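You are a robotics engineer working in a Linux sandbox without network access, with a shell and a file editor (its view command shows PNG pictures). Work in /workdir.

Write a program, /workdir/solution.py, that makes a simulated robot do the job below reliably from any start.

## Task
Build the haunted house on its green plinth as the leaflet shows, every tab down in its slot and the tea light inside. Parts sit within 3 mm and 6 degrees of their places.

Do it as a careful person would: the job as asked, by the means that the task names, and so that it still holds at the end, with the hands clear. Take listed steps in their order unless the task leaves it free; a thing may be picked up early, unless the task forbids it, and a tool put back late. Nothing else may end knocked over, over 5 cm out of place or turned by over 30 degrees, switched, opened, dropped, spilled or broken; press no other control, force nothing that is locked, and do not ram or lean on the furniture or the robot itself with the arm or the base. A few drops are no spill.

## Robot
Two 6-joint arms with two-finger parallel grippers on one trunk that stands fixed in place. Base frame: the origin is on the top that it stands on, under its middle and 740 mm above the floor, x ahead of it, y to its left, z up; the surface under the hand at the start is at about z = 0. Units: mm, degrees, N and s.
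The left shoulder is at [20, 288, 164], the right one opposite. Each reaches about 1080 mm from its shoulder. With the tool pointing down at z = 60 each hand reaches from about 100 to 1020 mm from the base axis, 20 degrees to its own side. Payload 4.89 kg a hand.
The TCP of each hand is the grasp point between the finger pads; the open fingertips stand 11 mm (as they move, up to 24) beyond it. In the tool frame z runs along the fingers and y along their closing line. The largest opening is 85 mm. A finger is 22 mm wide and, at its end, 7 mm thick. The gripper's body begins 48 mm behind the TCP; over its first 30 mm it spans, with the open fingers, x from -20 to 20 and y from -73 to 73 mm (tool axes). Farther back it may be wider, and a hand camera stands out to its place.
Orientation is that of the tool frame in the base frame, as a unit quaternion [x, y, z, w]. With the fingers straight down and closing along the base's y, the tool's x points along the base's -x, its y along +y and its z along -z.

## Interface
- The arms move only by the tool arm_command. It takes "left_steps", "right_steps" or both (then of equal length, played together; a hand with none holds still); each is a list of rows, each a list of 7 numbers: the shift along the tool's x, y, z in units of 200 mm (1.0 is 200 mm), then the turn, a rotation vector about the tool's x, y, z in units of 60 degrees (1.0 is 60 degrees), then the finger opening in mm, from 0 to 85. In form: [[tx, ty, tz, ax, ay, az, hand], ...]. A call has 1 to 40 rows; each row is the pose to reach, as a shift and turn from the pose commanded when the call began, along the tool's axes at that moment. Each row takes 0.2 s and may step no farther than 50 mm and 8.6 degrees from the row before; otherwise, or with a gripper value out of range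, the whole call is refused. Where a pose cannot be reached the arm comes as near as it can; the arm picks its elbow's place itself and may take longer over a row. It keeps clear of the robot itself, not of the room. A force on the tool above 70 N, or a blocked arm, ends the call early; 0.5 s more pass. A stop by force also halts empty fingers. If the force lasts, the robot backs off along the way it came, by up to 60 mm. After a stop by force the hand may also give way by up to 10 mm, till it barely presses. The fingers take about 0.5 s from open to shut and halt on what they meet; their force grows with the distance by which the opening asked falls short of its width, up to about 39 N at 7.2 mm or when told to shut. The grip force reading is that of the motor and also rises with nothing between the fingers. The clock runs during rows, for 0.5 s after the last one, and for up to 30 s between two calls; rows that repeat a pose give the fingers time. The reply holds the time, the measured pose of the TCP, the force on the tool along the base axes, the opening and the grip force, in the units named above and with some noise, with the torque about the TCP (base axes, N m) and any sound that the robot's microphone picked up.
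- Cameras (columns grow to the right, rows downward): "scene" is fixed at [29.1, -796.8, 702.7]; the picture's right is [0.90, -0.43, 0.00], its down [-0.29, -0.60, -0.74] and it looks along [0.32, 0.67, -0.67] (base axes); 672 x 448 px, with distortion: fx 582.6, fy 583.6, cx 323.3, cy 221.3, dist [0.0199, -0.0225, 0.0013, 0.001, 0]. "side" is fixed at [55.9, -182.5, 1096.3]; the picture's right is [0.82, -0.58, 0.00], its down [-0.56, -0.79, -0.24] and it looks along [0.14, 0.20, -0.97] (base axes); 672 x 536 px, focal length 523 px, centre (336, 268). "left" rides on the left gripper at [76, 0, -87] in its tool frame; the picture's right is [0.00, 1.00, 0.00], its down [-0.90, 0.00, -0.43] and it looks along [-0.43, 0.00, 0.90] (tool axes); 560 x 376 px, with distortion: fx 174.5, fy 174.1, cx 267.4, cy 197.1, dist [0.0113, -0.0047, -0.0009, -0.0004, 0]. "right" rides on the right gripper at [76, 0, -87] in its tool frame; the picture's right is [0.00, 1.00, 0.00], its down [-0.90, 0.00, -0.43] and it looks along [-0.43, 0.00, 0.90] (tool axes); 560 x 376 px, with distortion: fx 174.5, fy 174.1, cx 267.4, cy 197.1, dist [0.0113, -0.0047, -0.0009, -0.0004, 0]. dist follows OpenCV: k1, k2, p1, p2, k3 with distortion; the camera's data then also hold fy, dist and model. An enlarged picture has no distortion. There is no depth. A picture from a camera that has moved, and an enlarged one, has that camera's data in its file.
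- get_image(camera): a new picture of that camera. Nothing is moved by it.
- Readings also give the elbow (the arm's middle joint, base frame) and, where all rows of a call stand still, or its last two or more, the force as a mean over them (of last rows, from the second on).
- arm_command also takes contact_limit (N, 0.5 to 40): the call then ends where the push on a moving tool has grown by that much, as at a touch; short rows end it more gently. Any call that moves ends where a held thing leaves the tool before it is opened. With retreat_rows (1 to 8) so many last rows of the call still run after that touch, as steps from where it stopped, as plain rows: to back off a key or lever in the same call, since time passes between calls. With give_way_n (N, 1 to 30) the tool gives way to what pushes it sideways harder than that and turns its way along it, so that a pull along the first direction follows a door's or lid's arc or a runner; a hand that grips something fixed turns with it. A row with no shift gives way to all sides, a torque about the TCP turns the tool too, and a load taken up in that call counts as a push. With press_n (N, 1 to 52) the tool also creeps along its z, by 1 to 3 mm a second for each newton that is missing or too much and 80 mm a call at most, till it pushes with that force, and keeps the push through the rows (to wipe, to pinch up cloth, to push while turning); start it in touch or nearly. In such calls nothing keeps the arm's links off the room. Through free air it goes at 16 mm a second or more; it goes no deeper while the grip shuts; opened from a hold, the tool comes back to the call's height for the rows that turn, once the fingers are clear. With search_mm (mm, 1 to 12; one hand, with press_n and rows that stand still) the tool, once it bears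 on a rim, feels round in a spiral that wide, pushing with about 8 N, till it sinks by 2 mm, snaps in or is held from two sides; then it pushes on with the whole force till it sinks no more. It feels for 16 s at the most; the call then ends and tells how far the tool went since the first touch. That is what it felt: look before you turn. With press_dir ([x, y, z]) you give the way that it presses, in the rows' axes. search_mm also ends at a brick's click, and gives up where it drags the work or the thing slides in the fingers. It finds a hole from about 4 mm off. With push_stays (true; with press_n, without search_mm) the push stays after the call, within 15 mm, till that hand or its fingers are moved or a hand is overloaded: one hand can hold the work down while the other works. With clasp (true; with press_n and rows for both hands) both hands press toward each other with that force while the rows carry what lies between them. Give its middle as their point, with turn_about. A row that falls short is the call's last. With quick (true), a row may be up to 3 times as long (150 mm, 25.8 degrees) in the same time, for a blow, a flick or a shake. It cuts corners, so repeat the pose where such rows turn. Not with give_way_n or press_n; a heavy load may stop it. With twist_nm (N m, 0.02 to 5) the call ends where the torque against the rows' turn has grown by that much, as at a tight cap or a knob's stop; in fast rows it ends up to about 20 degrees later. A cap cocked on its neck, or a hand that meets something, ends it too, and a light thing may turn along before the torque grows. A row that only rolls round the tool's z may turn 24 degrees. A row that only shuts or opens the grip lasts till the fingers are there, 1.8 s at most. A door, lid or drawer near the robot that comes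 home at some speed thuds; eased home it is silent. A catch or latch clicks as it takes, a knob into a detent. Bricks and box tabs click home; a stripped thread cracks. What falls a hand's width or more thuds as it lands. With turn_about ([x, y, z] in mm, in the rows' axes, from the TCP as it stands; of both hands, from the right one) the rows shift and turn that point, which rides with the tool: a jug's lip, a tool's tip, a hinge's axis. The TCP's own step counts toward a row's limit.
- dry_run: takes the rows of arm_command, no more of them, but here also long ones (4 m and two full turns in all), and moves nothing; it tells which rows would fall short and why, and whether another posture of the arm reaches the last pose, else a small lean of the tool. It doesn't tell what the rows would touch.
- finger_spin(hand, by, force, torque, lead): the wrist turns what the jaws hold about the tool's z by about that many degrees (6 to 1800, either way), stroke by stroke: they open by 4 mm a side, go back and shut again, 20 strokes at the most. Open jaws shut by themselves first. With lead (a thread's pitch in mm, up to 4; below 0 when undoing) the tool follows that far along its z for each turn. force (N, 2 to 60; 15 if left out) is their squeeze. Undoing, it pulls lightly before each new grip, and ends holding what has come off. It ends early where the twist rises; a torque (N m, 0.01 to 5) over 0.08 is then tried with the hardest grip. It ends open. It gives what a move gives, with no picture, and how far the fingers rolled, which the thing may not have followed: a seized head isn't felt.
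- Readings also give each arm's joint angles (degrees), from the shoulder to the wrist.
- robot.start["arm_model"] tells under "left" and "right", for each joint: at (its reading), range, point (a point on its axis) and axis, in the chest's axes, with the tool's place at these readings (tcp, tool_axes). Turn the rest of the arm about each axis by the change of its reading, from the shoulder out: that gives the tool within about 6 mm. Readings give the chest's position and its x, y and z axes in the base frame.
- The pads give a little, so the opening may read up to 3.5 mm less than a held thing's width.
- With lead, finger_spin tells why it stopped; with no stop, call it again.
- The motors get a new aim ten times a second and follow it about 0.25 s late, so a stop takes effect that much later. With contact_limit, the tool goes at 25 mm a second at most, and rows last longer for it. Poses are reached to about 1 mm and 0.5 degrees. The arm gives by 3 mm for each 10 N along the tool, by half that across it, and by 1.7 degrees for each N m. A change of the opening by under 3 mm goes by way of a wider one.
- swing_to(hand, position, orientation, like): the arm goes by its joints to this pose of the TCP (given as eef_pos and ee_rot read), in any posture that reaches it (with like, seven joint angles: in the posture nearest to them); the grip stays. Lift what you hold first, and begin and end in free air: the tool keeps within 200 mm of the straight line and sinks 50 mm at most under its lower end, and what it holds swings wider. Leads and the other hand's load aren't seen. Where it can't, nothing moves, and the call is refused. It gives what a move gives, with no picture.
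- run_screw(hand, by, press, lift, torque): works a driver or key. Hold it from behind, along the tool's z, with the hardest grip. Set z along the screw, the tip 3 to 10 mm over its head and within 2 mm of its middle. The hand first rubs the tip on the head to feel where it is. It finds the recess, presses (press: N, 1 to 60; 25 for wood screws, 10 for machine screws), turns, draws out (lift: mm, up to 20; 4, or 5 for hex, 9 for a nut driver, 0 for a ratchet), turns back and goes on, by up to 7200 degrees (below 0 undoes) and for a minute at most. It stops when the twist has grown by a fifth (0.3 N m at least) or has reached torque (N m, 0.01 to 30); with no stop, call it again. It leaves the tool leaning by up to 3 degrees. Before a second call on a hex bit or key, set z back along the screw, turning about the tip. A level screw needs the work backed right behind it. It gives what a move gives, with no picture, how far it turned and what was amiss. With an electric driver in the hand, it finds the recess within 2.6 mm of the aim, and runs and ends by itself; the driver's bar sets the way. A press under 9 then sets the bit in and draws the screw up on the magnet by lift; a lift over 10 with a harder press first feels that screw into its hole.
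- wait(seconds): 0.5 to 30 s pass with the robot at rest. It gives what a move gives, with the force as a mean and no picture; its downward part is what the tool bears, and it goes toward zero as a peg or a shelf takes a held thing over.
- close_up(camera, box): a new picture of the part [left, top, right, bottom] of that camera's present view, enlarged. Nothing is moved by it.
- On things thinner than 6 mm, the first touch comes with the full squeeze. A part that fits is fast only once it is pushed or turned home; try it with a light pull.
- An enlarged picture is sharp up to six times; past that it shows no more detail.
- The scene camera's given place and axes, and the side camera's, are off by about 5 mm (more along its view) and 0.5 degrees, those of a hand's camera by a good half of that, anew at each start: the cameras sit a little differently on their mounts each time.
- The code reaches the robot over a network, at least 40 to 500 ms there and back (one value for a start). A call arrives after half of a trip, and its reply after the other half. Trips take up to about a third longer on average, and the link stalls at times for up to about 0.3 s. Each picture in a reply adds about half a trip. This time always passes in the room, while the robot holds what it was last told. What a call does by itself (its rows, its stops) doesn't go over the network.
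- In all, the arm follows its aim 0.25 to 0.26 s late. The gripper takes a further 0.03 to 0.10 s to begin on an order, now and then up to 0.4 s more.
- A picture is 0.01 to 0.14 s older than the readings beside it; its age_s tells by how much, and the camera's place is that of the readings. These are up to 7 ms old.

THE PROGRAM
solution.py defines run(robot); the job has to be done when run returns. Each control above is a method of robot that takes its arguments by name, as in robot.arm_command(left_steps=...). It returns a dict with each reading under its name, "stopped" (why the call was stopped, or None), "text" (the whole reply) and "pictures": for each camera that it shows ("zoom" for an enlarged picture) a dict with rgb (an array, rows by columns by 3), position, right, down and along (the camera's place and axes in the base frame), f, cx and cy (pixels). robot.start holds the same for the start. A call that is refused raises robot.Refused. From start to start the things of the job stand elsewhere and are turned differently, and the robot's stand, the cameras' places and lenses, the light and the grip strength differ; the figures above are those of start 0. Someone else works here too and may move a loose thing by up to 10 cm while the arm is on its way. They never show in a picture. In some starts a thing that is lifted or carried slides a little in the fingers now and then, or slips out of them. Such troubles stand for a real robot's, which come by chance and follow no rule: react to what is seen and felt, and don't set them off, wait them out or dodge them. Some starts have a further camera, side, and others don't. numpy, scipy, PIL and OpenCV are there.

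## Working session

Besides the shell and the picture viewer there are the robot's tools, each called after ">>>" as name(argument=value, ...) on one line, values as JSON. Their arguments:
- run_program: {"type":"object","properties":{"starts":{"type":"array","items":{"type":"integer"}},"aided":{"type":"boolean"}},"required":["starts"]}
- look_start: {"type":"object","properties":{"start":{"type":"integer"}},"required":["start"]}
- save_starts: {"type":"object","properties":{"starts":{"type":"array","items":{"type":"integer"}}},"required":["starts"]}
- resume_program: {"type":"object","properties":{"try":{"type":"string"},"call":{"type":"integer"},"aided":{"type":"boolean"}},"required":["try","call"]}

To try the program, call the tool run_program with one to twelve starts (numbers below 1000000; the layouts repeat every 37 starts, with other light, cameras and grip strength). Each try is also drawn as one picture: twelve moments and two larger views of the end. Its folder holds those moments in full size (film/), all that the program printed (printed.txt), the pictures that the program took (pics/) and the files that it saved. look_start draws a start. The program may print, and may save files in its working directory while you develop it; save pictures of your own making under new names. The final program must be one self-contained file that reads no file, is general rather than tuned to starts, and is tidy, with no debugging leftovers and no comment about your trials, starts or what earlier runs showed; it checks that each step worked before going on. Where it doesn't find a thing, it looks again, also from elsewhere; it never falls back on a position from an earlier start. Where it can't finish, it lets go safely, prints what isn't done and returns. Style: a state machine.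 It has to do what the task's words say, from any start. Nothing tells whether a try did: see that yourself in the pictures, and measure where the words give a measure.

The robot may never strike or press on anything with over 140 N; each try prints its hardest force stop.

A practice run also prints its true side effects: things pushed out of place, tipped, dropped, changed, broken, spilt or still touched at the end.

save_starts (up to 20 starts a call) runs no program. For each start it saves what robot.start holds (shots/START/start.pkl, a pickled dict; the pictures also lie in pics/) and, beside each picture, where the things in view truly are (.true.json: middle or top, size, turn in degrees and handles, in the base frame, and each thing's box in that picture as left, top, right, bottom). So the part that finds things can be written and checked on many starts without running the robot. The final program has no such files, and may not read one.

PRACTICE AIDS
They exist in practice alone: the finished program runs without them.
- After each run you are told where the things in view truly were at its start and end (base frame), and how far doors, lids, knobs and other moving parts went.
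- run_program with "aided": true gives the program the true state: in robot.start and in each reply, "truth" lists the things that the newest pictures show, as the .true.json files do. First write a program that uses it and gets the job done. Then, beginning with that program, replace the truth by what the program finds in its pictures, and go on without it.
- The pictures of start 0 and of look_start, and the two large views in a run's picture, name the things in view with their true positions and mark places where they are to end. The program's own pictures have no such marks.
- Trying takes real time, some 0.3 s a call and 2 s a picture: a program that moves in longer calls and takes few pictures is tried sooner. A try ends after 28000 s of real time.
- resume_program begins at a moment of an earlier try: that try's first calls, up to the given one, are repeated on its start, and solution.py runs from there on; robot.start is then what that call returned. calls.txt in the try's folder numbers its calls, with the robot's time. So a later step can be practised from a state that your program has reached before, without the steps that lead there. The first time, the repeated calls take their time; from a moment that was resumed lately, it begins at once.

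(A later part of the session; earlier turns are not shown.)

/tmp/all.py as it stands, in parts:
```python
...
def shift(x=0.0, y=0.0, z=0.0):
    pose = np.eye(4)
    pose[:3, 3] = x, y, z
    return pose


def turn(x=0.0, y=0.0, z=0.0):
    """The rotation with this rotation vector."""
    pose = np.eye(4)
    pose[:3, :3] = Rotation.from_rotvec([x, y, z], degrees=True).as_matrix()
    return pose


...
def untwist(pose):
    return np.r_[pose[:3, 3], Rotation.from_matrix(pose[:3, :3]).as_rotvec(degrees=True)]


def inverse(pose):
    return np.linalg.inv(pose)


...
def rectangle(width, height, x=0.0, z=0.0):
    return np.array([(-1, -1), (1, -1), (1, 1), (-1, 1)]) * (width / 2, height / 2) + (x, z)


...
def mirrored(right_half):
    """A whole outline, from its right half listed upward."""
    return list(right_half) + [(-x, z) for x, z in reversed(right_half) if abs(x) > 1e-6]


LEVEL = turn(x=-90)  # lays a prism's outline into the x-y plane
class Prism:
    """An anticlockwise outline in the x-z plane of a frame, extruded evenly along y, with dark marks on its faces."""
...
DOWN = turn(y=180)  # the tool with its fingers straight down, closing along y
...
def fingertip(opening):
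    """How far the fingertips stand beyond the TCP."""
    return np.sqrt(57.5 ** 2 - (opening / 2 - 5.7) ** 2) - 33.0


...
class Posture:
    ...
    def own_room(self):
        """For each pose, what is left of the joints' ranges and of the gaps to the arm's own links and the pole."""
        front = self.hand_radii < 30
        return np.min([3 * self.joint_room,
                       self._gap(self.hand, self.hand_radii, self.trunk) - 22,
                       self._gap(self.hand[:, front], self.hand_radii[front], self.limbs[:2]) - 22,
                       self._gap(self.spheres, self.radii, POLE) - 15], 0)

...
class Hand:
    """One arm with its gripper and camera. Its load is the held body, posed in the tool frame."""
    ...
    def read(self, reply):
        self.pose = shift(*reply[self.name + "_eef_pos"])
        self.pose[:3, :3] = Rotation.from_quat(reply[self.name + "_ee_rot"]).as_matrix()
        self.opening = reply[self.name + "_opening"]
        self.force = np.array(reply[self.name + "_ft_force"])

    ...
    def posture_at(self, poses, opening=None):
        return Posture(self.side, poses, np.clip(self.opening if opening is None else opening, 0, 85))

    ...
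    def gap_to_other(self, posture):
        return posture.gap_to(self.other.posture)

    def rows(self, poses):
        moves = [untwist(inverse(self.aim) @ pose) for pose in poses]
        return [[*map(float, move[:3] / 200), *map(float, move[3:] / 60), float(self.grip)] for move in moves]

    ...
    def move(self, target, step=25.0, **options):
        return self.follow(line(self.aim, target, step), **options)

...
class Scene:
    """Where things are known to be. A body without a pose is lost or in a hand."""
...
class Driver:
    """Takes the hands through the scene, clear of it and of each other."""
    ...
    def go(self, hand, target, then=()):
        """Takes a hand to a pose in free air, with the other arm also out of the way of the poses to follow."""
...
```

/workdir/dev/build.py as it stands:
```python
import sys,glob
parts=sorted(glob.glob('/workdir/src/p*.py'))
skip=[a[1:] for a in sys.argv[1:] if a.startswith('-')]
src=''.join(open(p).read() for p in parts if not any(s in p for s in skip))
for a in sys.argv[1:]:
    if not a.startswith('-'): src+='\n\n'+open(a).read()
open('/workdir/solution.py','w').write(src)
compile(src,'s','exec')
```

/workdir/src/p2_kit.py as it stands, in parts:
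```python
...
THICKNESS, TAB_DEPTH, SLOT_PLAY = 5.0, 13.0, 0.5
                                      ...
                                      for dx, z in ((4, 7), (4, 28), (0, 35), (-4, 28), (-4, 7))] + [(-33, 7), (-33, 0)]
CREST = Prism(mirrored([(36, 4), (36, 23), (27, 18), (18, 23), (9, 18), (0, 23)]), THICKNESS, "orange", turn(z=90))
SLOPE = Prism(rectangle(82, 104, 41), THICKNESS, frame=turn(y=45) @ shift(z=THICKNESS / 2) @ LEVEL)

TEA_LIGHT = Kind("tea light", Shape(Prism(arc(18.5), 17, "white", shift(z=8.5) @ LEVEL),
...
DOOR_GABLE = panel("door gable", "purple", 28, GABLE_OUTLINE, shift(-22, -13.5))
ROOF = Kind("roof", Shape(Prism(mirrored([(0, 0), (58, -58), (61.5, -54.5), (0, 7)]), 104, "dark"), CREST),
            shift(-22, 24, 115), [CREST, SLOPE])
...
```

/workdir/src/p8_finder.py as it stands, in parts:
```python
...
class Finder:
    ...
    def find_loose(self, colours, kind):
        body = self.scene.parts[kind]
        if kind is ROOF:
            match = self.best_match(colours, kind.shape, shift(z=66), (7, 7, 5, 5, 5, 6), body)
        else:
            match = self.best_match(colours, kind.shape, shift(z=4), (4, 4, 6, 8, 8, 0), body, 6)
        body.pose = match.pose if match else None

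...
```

View /tmp/a.png

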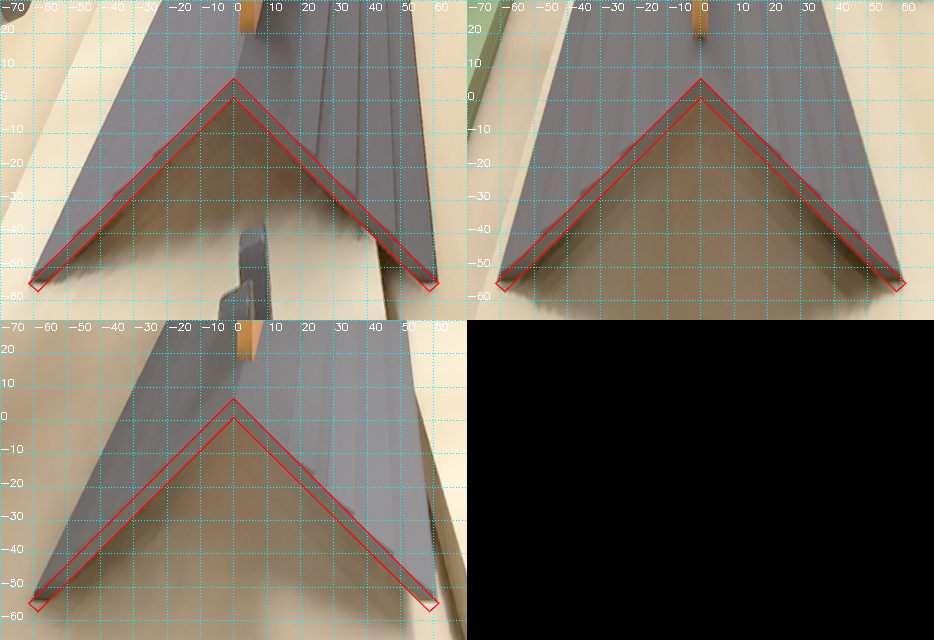

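```bash
cd /workdir && python3 - <<'E'
def sub(f,a,b):
    s=open(f).read(); assert s.count(a)==1,(f,a,s.count(a)); open(f,'w').write(s.replace(a,b))
f='src/p2_kit.py'
sub(f,'''CREST = Prism(mirrored([(36, 4), (36, 23), (27, 18), (18, 23), (9, 18), (0, 23)]), THICKNESS, "orange", turn(z=90))
SLOPE = Prism(rectangle(82, 104, 41), THICKNESS, frame=turn(y=45) @ shift(z=THICKNESS / 2) @ LEVEL)
''','''CREST = Prism(mirrored([(40, 4), (40, 25), (30, 18.5), (20, 25), (10, 18.5), (0, 25)]), THICKNESS, "orange", turn(z=90))
SLOPE = Prism(rectangle(78, 104, 39), 4.4, frame=turn(y=45) @ shift(z=2.2) @ LEVEL)
''')
sub(f,'[(0, 0), (58, -58), (61.5, -54.5), (0, 7)]','[(0, 0), (55.5, -55.5), (61.5, -55.5), (0, 6.2)]')
sub('src/p8_finder.py','shift(z=66)','shift(z=62)')
E
cat > dev/e11.py <<'E'
np.set_printoptions(precision=2,suppress=True,linewidth=170)
def run(robot):
    L,R=Hand(robot,'left',1),Hand(robot,'right',-1); L.other,R.other=R,L
    scene=Scene(); D=Driver(scene)
    P=shift(330,0,260)@turn(z=0)@turn(x=45)   # part frame: z toward -y/up, y toward +y/up
    for name,oa,ob,gb,sa in (('face',23,20,DOWN,0),('edge',23,50,turn(z=90)@DOWN,0),('face cam',23,20,DOWN,180)):
        A=P@shift(0,0,-12)@turn(x=-90)@turn(z=90+sa)@DOWN@shift(z=-21)
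        L.grip=oa; R.grip=ob
        B=lambda z: P@shift(0,0,z)@gb@shift(z=-fingertip(ob))
        print(name,'own',L.posture_at(A).own_room(),R.posture_at(B(20)).own_room(),A[:3,2],A[:3,0])
        try:
            D.go(R,B(130)); D.go(L,A)
        except Setback as e: print(e); continue
        for z in (60,45,35,28,22,16,10,5):
            t=robot.dry_run(right_steps=R.rows([B(z)]))['text']
            print(' ',z,'gap',R.gap_to_other(R.posture_at(B(z))),t[:230].replace('\n',' '))
        for z in (40,25,15,8):
            ok=R.move(B(z),10); print('  moved',z,ok,untwist(inverse(B(z))@R.pose),untwist(inverse(A)@L.pose),R.force)
        robot.get_image(camera='scene')
        R.move(B(130))
E
python3 dev/build.py dev/e11.py
```

```text
(no output)
```

>>> run_program(starts=[4], aided=true)

```text
start 4: the program ran to its end; ended at 49 s after 49 calls; force stops 0; side effects: none; picture: runs/016_start4/film.png
truly, at the start (base frame, mm): house plinth middle [279.0, -32.0, 15.0], turned -97.0 degrees; back gable middle [310.0, 350.0, 67.0], turned -90.0 degrees; side wall middle [236.0, 350.0, 44.0], turned -90.0 degrees; door gable middle [310.0, 230.0, 67.0], turned -90.0 degrees; bare tree middle [310.0, -366.0, 54.0], turned -92.0 degrees; ghost figure middle [307.0, -449.0, 41.0], turned -92.0 degrees; gravestone middle [233.0, -448.0, 32.0], turned -92.0 degrees; picket fence middle [236.0, -366.0, 27.0], turned -92.0 degrees; side wall middle [236.0, 230.0, 44.0], turned -90.0 degrees; battery tea light middle [371.0, 222.0, 18.0], turned -34.0 degrees; house roof middle [404.0, -259.0, 48.0], turned 166.0 degrees; haunted house leaflet middle [619.0, -49.0, 133.0], turned -92.0 degrees; orange t-shirt middle [478.0, 375.0, 36.0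], its own corners (two of the hem, then the upper outer ends) [[477.0, 296.0, 2.0], [467.0, 368.0, 2.0], [570.0, 422.0, 1.0], [395.0, 320.0, 1.0]], the middle of its top edge [491.0, 457.0, 5.0], 20% lying open; wall holder middle [273.0, 250.0, 8.0], turned -90.0 degrees
truly, at the end (base frame, mm): house plinth middle [279.0, -32.0, 15.0], turned -97.0 degrees; back gable middle [310.0, 350.0, 67.0], turned -90.0 degrees; side wall middle [236.0, 350.0, 44.0], turned -90.0 degrees; door gable middle [310.0, 230.0, 67.0], turned -90.0 degrees; bare tree middle [310.0, -366.0, 54.0], turned -92.0 degrees; ghost figure middle [307.0, -449.0, 41.0], turned -92.0 degrees; gravestone middle [233.0, -448.0, 32.0], turned -92.0 degrees; picket fence middle [236.0, -366.0, 27.0], turned -92.0 degrees; side wall middle [236.0, 230.0, 44.0], turned -90.0 degrees; battery tea light middle [371.0, 222.0, 18.0], turned -34.0 degrees; house roof middle [404.0, -259.0, 48.0], turned 166.0 degrees; haunted house leaflet middle [619.0, -49.0, 133.0], turned -92.0 degrees; wall holder middle [273.0, 250.0, 8.0], turned -90.0 degrees; figure holder middle [275.0, -330.0, 8.0], turned -92.0 degrees; orange t-shirt middle [478.0, 375.0, 36.0], its own corners (two of the hem, then the upper outer ends) [[477.0, 296.0, 2.0], [467.0, 368.0, 2.0], [570.0, 422.0, 1.0], [395.0, 320.0, 1.0]], the middle of its top edge [491.0, 457.0, 5.0], 20% lying open
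face own [78.85] [81.63] [ 0.   -0.71 -0.71] [-0.   -0.71  0.71]
  60 gap [59.87] every row is in reach
  45 gap [45.57] every row is in reach
  35 gap [35.81] every row is in reach
  28 gap [29.05] every row is in reach
  22 gap [23.33] every row is in reach
  16 gap [17.74] every row is in reach
  10 gap [12.34] every row is in reach
  5 gap [8.14] every row is in reach
  moved 40 True [ 0.2  -0.21 -0.08 -0.03 -0.04  0.11] [ 1.18 -0.4  -0.85  0.14  0.   -0.12] [-1.   0.1  0. ]
  moved 25 True [ 0.4  -1.77 -0.51 -0.03 -0.04  0.11] [ 1.18 -0.4  -0.85  0.14  0.   -0.12] [0.7 0.2 0.1]
  moved 15 True [ 0.3  -0.85  0.17  0.08 -0.04  0.11] [ 1.18 -0.4  -0.85  0.14  0.   -0.12] [0.5 1.4 0.7]
  moved 8 True [ 0.4  -0.78  0.31 -0.03 -0.04  0.11] [ 1.18 -0.4  -0.85  0.14  0.   -0.12] [-0.4 -0.2 -0.4]
edge own [78.85] [81.95] [ 0.   -0.71 -0.71] [-0.   -0.71  0.71]
  60 gap [60.53] every row is in reach
  45 gap [45.75] every row is in reach
  35 gap [35.97] every row is in reach
  28 gap [29.2] every row is in reach
  22 gap [23.46] every row is in reach
  16 gap [17.83] every row is in reach
  10 gap [12.4] every row is in reach
  5 gap [8.14] every row is in reach
  moved 40 True [ 0.21 -0.5   0.85 -0.18  0.1  -0.01] [ 1.18 -0.4  -0.85  0.14  0.   -0.12] [-0.1  0.7  0.3]
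  moved 25 True [ 0.42 -0.1  -0.5  -0.18  0.1  -0.01] [ 1.11 -0.4  -0.92  0.14  0.   -0.12] [-0.5  0.   1. ]
  moved 15 True [ 0.35 -0.7   0.03 -0.18  0.1  -0.01] [ 1.18 -0.4  -0.85  0.14  0.   -0.12] [ 0.6 -0.6 -0.3]
  moved 8 True [ 0.14  0.1   0.31 -0.18  0.1  -0.01] [ 1.18 -0.4  -0.85  0.14  0.   -0.12] [ 0.4 -0.5 -0.2]
face cam own [78.85] [81.63] [-0.   -0.71 -0.71] [ 0.    0.71 -0.71]
  60 gap [60.47] every row is in reach
  45 gap [46.77] every row is in reach
  35 gap [37.] every row is in reach
  28 gap [30.23] every row is in reach
  22 gap [24.5] every row is in reach
  16 gap [18.87] every row is in reach
  10 gap [13.43] every row is in reach
  5 gap [9.16] every row is in reach
  moved 40 True [ 0.   -0.07 -0.08 -0.13 -0.26  0.02] [ 0.09 -0.4   0.56  0.09 -0.23 -0.21] [-0.2  0.2 -0.5]
  moved 25 True [ 0.5   0.07  0.05 -0.13 -0.26  0.02] [ 0.09 -0.4   0.56  0.09 -0.23 -0.21] [ 0.6  1.2 -0.3]
  moved 15 True [ 0.4   0.35  0.09 -0.13 -0.15  0.06] [ 0.02 -0.4   0.64  0.09 -0.23 -0.21] [ 0.6  0.  -0.5]
  moved 8 True [ 1.3   0.35  0.02 -0.13 -0.26  0.02] [ 0.02 -0.4   0.64  0.09 -0.23 -0.21] [ 0.4 -0.5 -0.3]
```

```bash
cd /workdir && ls && ls src dev runs && wc -l src/*.py dev/*.py && cat src/p1_geometry.py src/p2_kit.py
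```

```text
dev
pics
runs
shots
solution.py
src
start0
dev:
base.py
bench.py
build.py
e1.py
e10.py
e11.py
e2.py
e3.py
e4.py
e5.py
e6.py
e7.py
e8.py
e9.py
fake.py
hook.py
lib.py
mos.py
show.py
util.py

runs:
003_start0
004_start0
005_start0
006_start3
007_start3
008_start3
009_start3
010_start3
010_start5
011_start3
012_start0
012_start13
012_start19
012_start23
012_start25
012_start8
013_start13
014_start0
015_start0
015_start1
015_start2
015_start4
016_start4

src:
p1_geometry.py
p2_kit.py
p3_vision.py
p4_model.py
p5_hand.py
p6_scene.py
p7_grasp.py
p8_finder.py
p9_build.py
   218 src/p1_geometry.py
    78 src/p2_kit.py
   296 src/p3_vision.py
   127 src/p4_model.py
   108 src/p5_hand.py
   199 src/p6_scene.py
   132 src/p7_grasp.py
   147 src/p8_finder.py
   213 src/p9_build.py
    58 dev/base.py
    25 dev/bench.py
     8 dev/build.py
    18 dev/e1.py
    17 dev/e10.py
    20 dev/e11.py
    13 dev/e2.py
    50 dev/e3.py
    18 dev/e4.py
    25 dev/e5.py
    31 dev/e6.py
    29 dev/e7.py
    34 dev/e8.py
    34 dev/e9.py
    10 dev/fake.py
    87 dev/hook.py
    53 dev/lib.py
    12 dev/mos.py
     9 dev/show.py
    36 dev/util.py
  2105 total
"""Builds the haunted house on its plinth, in the order of the leaflet.

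The hand cameras find the kit by matching its shapes and calibrate themselves on the plinth. Each part is then
taken through a state machine: locate, plan, pick, inspect in the hand, place, check.

Poses are 4 x 4 matrices in the base frame; lengths are in mm and angles in degrees.
"""
import copy
import functools
import itertools
from dataclasses import dataclass, field
from enum import Enum, auto

import cv2
import numpy as np
from scipy.ndimage import gaussian_filter1d
from scipy.optimize import least_squares
from scipy.spatial.transform import Rotation


# ----------------------------------------------------------------------------------------------------------------------
# Geometry
# ----------------------------------------------------------------------------------------------------------------------

def shift(x=0.0, y=0.0, z=0.0):
    pose = np.eye(4)
    pose[:3, 3] = x, y, z
    return pose


def turn(x=0.0, y=0.0, z=0.0):
    """The rotation with this rotation vector."""
    pose = np.eye(4)
    pose[:3, :3] = Rotation.from_rotvec([x, y, z], degrees=True).as_matrix()
    return pose


def twist(six):
    return shift(*six[:3]) @ turn(*six[3:])


def untwist(pose):
    return np.r_[pose[:3, 3], Rotation.from_matrix(pose[:3, :3]).as_rotvec(degrees=True)]


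def inverse(pose):
    return np.linalg.inv(pose)


def apply(pose, points):
    return np.asarray(points, float) @ pose[:3, :3].T + pose[:3, 3]


def length(vectors):
    return np.linalg.norm(vectors, axis=-1)


def unit(vectors):
    return vectors / np.maximum(length(vectors), 1e-9)[..., None]


def dot(a, b):
    return (a * b).sum(-1)


def yaw_of(pose):
    return np.degrees(np.arctan2(pose[1, 0], pose[0, 0]))


def tilt_of(pose):
    """The angle between a pose's z axis and the upright."""
    return np.degrees(np.arccos(np.clip(pose[2, 2], -1, 1)))


def at_height(pose, z):
    return shift(z=z - pose[2, 3]) @ pose


def segment_distance(points, a, b):
    along = np.clip(dot(points - a, b - a) / np.maximum(dot(b - a, b - a), 1e-9), 0, 1)
    return length(points - a - along[..., None] * (b - a))


def rectangle(width, height, x=0.0, z=0.0):
    return np.array([(-1, -1), (1, -1), (1, 1), (-1, 1)]) * (width / 2, height / 2) + (x, z)


def arc(radius, start=0, end=345, count=24, x=0.0, z=0.0):
    angles = np.radians(np.linspace(start, end, count))
    return [(x + radius * np.cos(a), z + radius * np.sin(a)) for a in angles]


def mirrored(right_half):
    """A whole outline, from its right half listed upward."""
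    return list(right_half) + [(-x, z) for x, z in reversed(right_half) if abs(x) > 1e-6]


LEVEL = turn(x=-90)  # lays a prism's outline into the x-y plane


class Prism:
    """An anticlockwise outline in the x-z plane of a frame, extruded evenly along y, with dark marks on its faces."""

    MARGIN = 30.0

    def __init__(self, outline, depth, colour=None, frame=np.eye(4), marks=()):
        self.outline = np.array(outline, float)
        self.marks = [np.array(mark, float)[::-1] for mark in marks]
        self.half, self.colour, self.frame = depth / 2, colour, frame
        low, high = self.outline.min(0), self.outline.max(0)
        self.low, self.high = np.array([low[0], -self.half, low[1]]), np.array([high[0], self.half, high[1]])
        self.origin, self.cell = low - self.MARGIN, max(1.0, (high - low).max() / 200)
        axes = [np.arange(a, b + self.MARGIN, self.cell) for a, b in zip(self.origin, high)]
        grid = np.stack(np.meshgrid(*axes, indexing="ij"), -1)
        nearest, inside = np.full(grid.shape[:2], np.inf), np.zeros(grid.shape[:2], bool)
        for a, b in zip(self.outline, np.roll(self.outline, -1, 0)):
            nearest = np.minimum(nearest, segment_distance(grid, a, b))
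            if a[1] != b[1]:
                crossing = a[0] + (grid[..., 1] - a[1]) * (b[0] - a[0]) / (b[1] - a[1])
                inside ^= ((a[1] > grid[..., 1]) != (b[1] > grid[..., 1])) & (grid[..., 0] < crossing)
        self.field = np.where(inside, -nearest, nearest)

    def moved(self, pose):
        prism = copy.copy(self)
        prism.frame = pose @ self.frame
        return prism

    def outline_distance(self, points):
        cells = (points[..., ::2] - self.origin) / self.cell
        kept = np.clip(cells, 0, np.array(self.field.shape) - 1.001)
        i, j = kept[..., 0].astype(int), kept[..., 1].astype(int)
        s, t = kept[..., 0] - i, kept[..., 1] - j
        near = self.field[i, j] * (1 - t) + self.field[i, j + 1] * t
        far = self.field[i + 1, j] * (1 - t) + self.field[i + 1, j + 1] * t
        return np.maximum(near * (1 - s) + far * s, np.where(length(cells - kept) > 0,
                          length(np.maximum(np.maximum(self.low - points, points - self.high), 0)[..., ::2]), -np.inf))

    def distance(self, points):
        """Signed distance of points in the prism's own frame."""
        flat, deep = self.outline_distance(points), np.abs(points[..., 1]) - self.half
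        return np.hypot(np.maximum(flat, 0), np.maximum(deep, 0)) + np.minimum(np.maximum(flat, deep), 0)

    def hides(self, eye, points):
        """Which points, in the prism's own frame, it hides from the eye."""
        rays = eye - points
        rays[np.abs(rays) < 1e-6] = 1e-6
        a, b = (self.low + 0.3 - points) / rays, (self.high - 0.3 - points) / rays
        enter, leave = np.maximum(np.minimum(a, b).max(1), 0), np.minimum(np.maximum(a, b).min(1), 1)
        hidden = enter < leave
        steps = np.linspace(enter[hidden], leave[hidden], 24).T
        probes = points[hidden, None] + steps[..., None] * rays[hidden, None]
        hidden[hidden] = self.outline_distance(probes).min(1) < -0.4
        return hidden

    def edges(self):
        """Rows of point, tangent and the normals of the two faces that meet there, in the frame of the shape."""
        rows, y = [], np.array([0.0, 1.0, 0.0])
        spacing = np.clip(length(self.high - self.low) / 45, 1.5, 4.0)
        for ring in [self.outline, *self.marks]:
            corners = np.insert(ring, 1, 0.0, axis=1)
            spans = np.roll(corners, -1, 0) - corners
            normals = np.cross(y, unit(spans))
            for corner, span, normal, before in zip(corners, spans, normals, np.roll(normals, 1, 0)):
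                count = max(1, round(length(span) / spacing))
                for side, k in itertools.product((-1, 1), range(count)):
                    rows.append([corner + span * (k + 0.5) / count + side * self.half * y, unit(span), side * y, normal])
                if ring is self.outline and np.cross(normal, before)[1] > 1e-3:
                    count = max(1, round(2 * self.half / spacing))
                    rows += [[corner + self.half * (2 * (k + 0.5) / count - 1) * y, y, before, normal]
                             for k in range(count)]
        rows = np.array(rows) @ self.frame[:3, :3].T
        rows[:, 0] += self.frame[:3, 3]
        return rows


class Shape:
    """A solid made of prisms."""

    def __init__(self, *prisms):
        self.prisms = prisms
        edges = [prism.edges() for prism in prisms]
        self.edges = np.concatenate(edges)
        self.colours = np.concatenate([[prism.colour] * len(rows) for prism, rows in zip(prisms, edges)])
        self.points = self.edges[:, 0]
        self.centre = (self.points.min(0) + self.points.max(0)) / 2
        self.radius = length(self.points - self.centre).max()

    def moved(self, pose):
        return Shape(*(prism.moved(pose) for prism in self.prisms))

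    def distance(self, points):
        return np.min([prism.distance(apply(inverse(prism.frame), points)) for prism in self.prisms], 0)

    def hides(self, eye, points):
        frames = [inverse(prism.frame) for prism in self.prisms]
        return np.any([prism.hides(apply(f, eye), apply(f, points)) for prism, f in zip(self.prisms, frames)], 0)


@dataclass(eq=False)
class Body:
    """A shape at a pose."""
    shape: Shape
    pose: np.ndarray = None

    @property
    def centre(self):
        return apply(self.pose, self.shape.centre)

    @property
    def points(self):
        return apply(self.pose, self.shape.points)

    def distance(self, points):
        return self.shape.distance(apply(inverse(self.pose), points))

    def hides(self, eye, points):
        back = inverse(self.pose)
        return self.shape.hides(apply(back, eye), apply(back, points))


# ----------------------------------------------------------------------------------------------------------------------
# The kit. A panel's frame lies in the middle of its shoulder line: x across it, y through it and z up.
# ----------------------------------------------------------------------------------------------------------------------

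THICKNESS, TAB_DEPTH, SLOT_PLAY = 5.0, 13.0, 0.5
PLINTH_TOP, HOLDER_TOP, RING_HEIGHT = 24.0, 16.0, 5.0


@dataclass(eq=False)
class Kind:
    """A kind of part, and its place in the frame of the plinth's top."""
    name: str
    shape: Shape
    seat: np.ndarray
    holds: list  # prisms whose two flat faces the fingers can squeeze
    tab: float = 0.0  # half the length of its tab
    symmetry: int = 2  # in how many turns about its z axis it is the same

    def variants(self, pose):
        return np.array([pose @ turn(z=360 * k / self.symmetry) for k in range(self.symmetry)])


def panel(name, colour, tab, outline, seat, edges=(), marks=()):
    """A flat part with a tab. Edges lists width, lower and upper end of the stretches where its sides are parallel."""
    foot = [(-tab, 0), (-tab, 1.5 - TAB_DEPTH), (1.5 - tab, -TAB_DEPTH), (tab - 1.5, -TAB_DEPTH),
            (tab, 1.5 - TAB_DEPTH), (tab, 0)]
    face = Prism(foot + list(outline), THICKNESS, colour, marks=marks)
    sides = [Prism(rectangle(THICKNESS, high - low, 0, (low + high) / 2), width, frame=turn(z=90))
             for width, low, high in [(2 * tab, 1.5 - TAB_DEPTH, 0), *edges]]
    return Kind(name, Shape(face), seat, [face, *sides], tab)


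GABLE_OUTLINE = mirrored([(45, 0), (45, 70), (0, 115)])
WALL_OUTLINE = mirrored([(34, 0), (34, 68)])
TREE_OUTLINE = mirrored([(23.5, 0), (7.4, 19.5), (6.4, 38), (20.3, 50.5), (28, 73.5), (25, 74.7), (16.7, 54), (5.6, 46),
                         (4.2, 68), (14.7, 85), (12, 87), (3.6, 76), (2.8, 88)])
GHOST_OUTLINE = mirrored([(19, 0), (16.5, 28), (25.6, 35.7), (26, 40.2), (22.3, 42.7), (15.7, 39.2)]
                         + [(14.9 * x, 46 + 17 * z) for x, z in arc(1, 0, 90, 6)])
GHOST_FACE = [np.multiply(arc(1, 0, 324, 10), size) + middle
              for size, middle in (((3, 4.5), (-6, 48)), ((3, 4.5), (6, 48)), ((3.5, 5), (0, 33)))]
CROSS = mirrored([(2, 12), (2, 26), (8, 26), (8, 30), (2, 30), (2, 36)])
STONE_OUTLINE = mirrored([(17, 0)] + arc(17, 0, 90, 7, z=28))
FENCE_OUTLINE = [(33, 0), (33, 7)] + [(x + dx, z) for x in (26, 13, 0, -13, -26)
                                      for dx, z in ((4, 7), (4, 28), (0, 35), (-4, 28), (-4, 7))] + [(-33, 7), (-33, 0)]
CREST = Prism(mirrored([(40, 4), (40, 25), (30, 18.5), (20, 25), (10, 18.5), (0, 25)]), THICKNESS, "orange", turn(z=90))
SLOPE = Prism(rectangle(78, 104, 39), 4.4, frame=turn(y=45) @ shift(z=2.2) @ LEVEL)

TEA_LIGHT = Kind("tea light", Shape(Prism(arc(18.5), 17, "white", shift(z=8.5) @ LEVEL),
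                                    Prism(arc(3.3, 0, 315, 8), 10, None, shift(z=26) @ LEVEL)),
                 shift(-22, 24), [Prism(rectangle(6, 17, 0, 8.5), 37)], symmetry=12)
BACK_GABLE = panel("back gable", "purple", 18, GABLE_OUTLINE, shift(-22, 61.5))
LEFT_WALL = panel("left side wall", "purple", 22, WALL_OUTLINE, shift(-64.5, 24) @ turn(z=90), [(68, 0, 68)])
RIGHT_WALL = panel("right side wall", "purple", 22, WALL_OUTLINE, shift(20.5, 24) @ turn(z=90), [(68, 0, 68)])
DOOR_GABLE = panel("door gable", "purple", 28, GABLE_OUTLINE, shift(-22, -13.5))
ROOF = Kind("roof", Shape(Prism(mirrored([(0, 0), (55.5, -55.5), (61.5, -55.5), (0, 6.2)]), 104, "dark"), CREST),
            shift(-22, 24, 115), [CREST, SLOPE])
GHOST = panel("ghost", "white", 14, GHOST_OUTLINE, shift(68, -12), [(37, 0, 12)], GHOST_FACE)
TREE = panel("tree", "dark", 16, TREE_OUTLINE, shift(73, 45))
FENCE = panel("fence", "orange", 25, FENCE_OUTLINE, shift(-58, -60), [(60, 8, 28), (66, 0, 7)])
GRAVESTONE = panel("gravestone", "grey", 11.5, STONE_OUTLINE, shift(35, -60), [(34, 0, 29)], [CROSS])
STEPS = [TEA_LIGHT, BACK_GABLE, LEFT_WALL, RIGHT_WALL, DOOR_GABLE, ROOF, GHOST, TREE, FENCE, GRAVESTONE]


def slot(kind):
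    corners = np.c_[rectangle(2 * kind.tab + SLOT_PLAY, THICKNESS + SLOT_PLAY), np.zeros(4)]
    return apply(kind.seat, corners)[:, :2]


PLINTH = Shape(
    Prism(rectangle(210, 160), PLINTH_TOP, "green", shift(z=-PLINTH_TOP / 2) @ LEVEL,
          [slot(kind) for kind in STEPS if kind.tab]),
    Prism(arc(23), RING_HEIGHT, None, TEA_LIGHT.seat @ shift(z=RING_HEIGHT / 2) @ LEVEL))
HOLDER = Shape(Prism(rectangle(300, 120), HOLDER_TOP, None, shift(z=-HOLDER_TOP / 2) @ LEVEL))
HOLDER_SEATS = [
    {BACK_GABLE: shift(-100, 37), DOOR_GABLE: shift(20, 37), LEFT_WALL: shift(20, -37), RIGHT_WALL: shift(-100, -37)},
    {TREE: shift(35, 37), GHOST: shift(118, 37), FENCE: shift(38, -37), GRAVESTONE: shift(120, -37)}]
```

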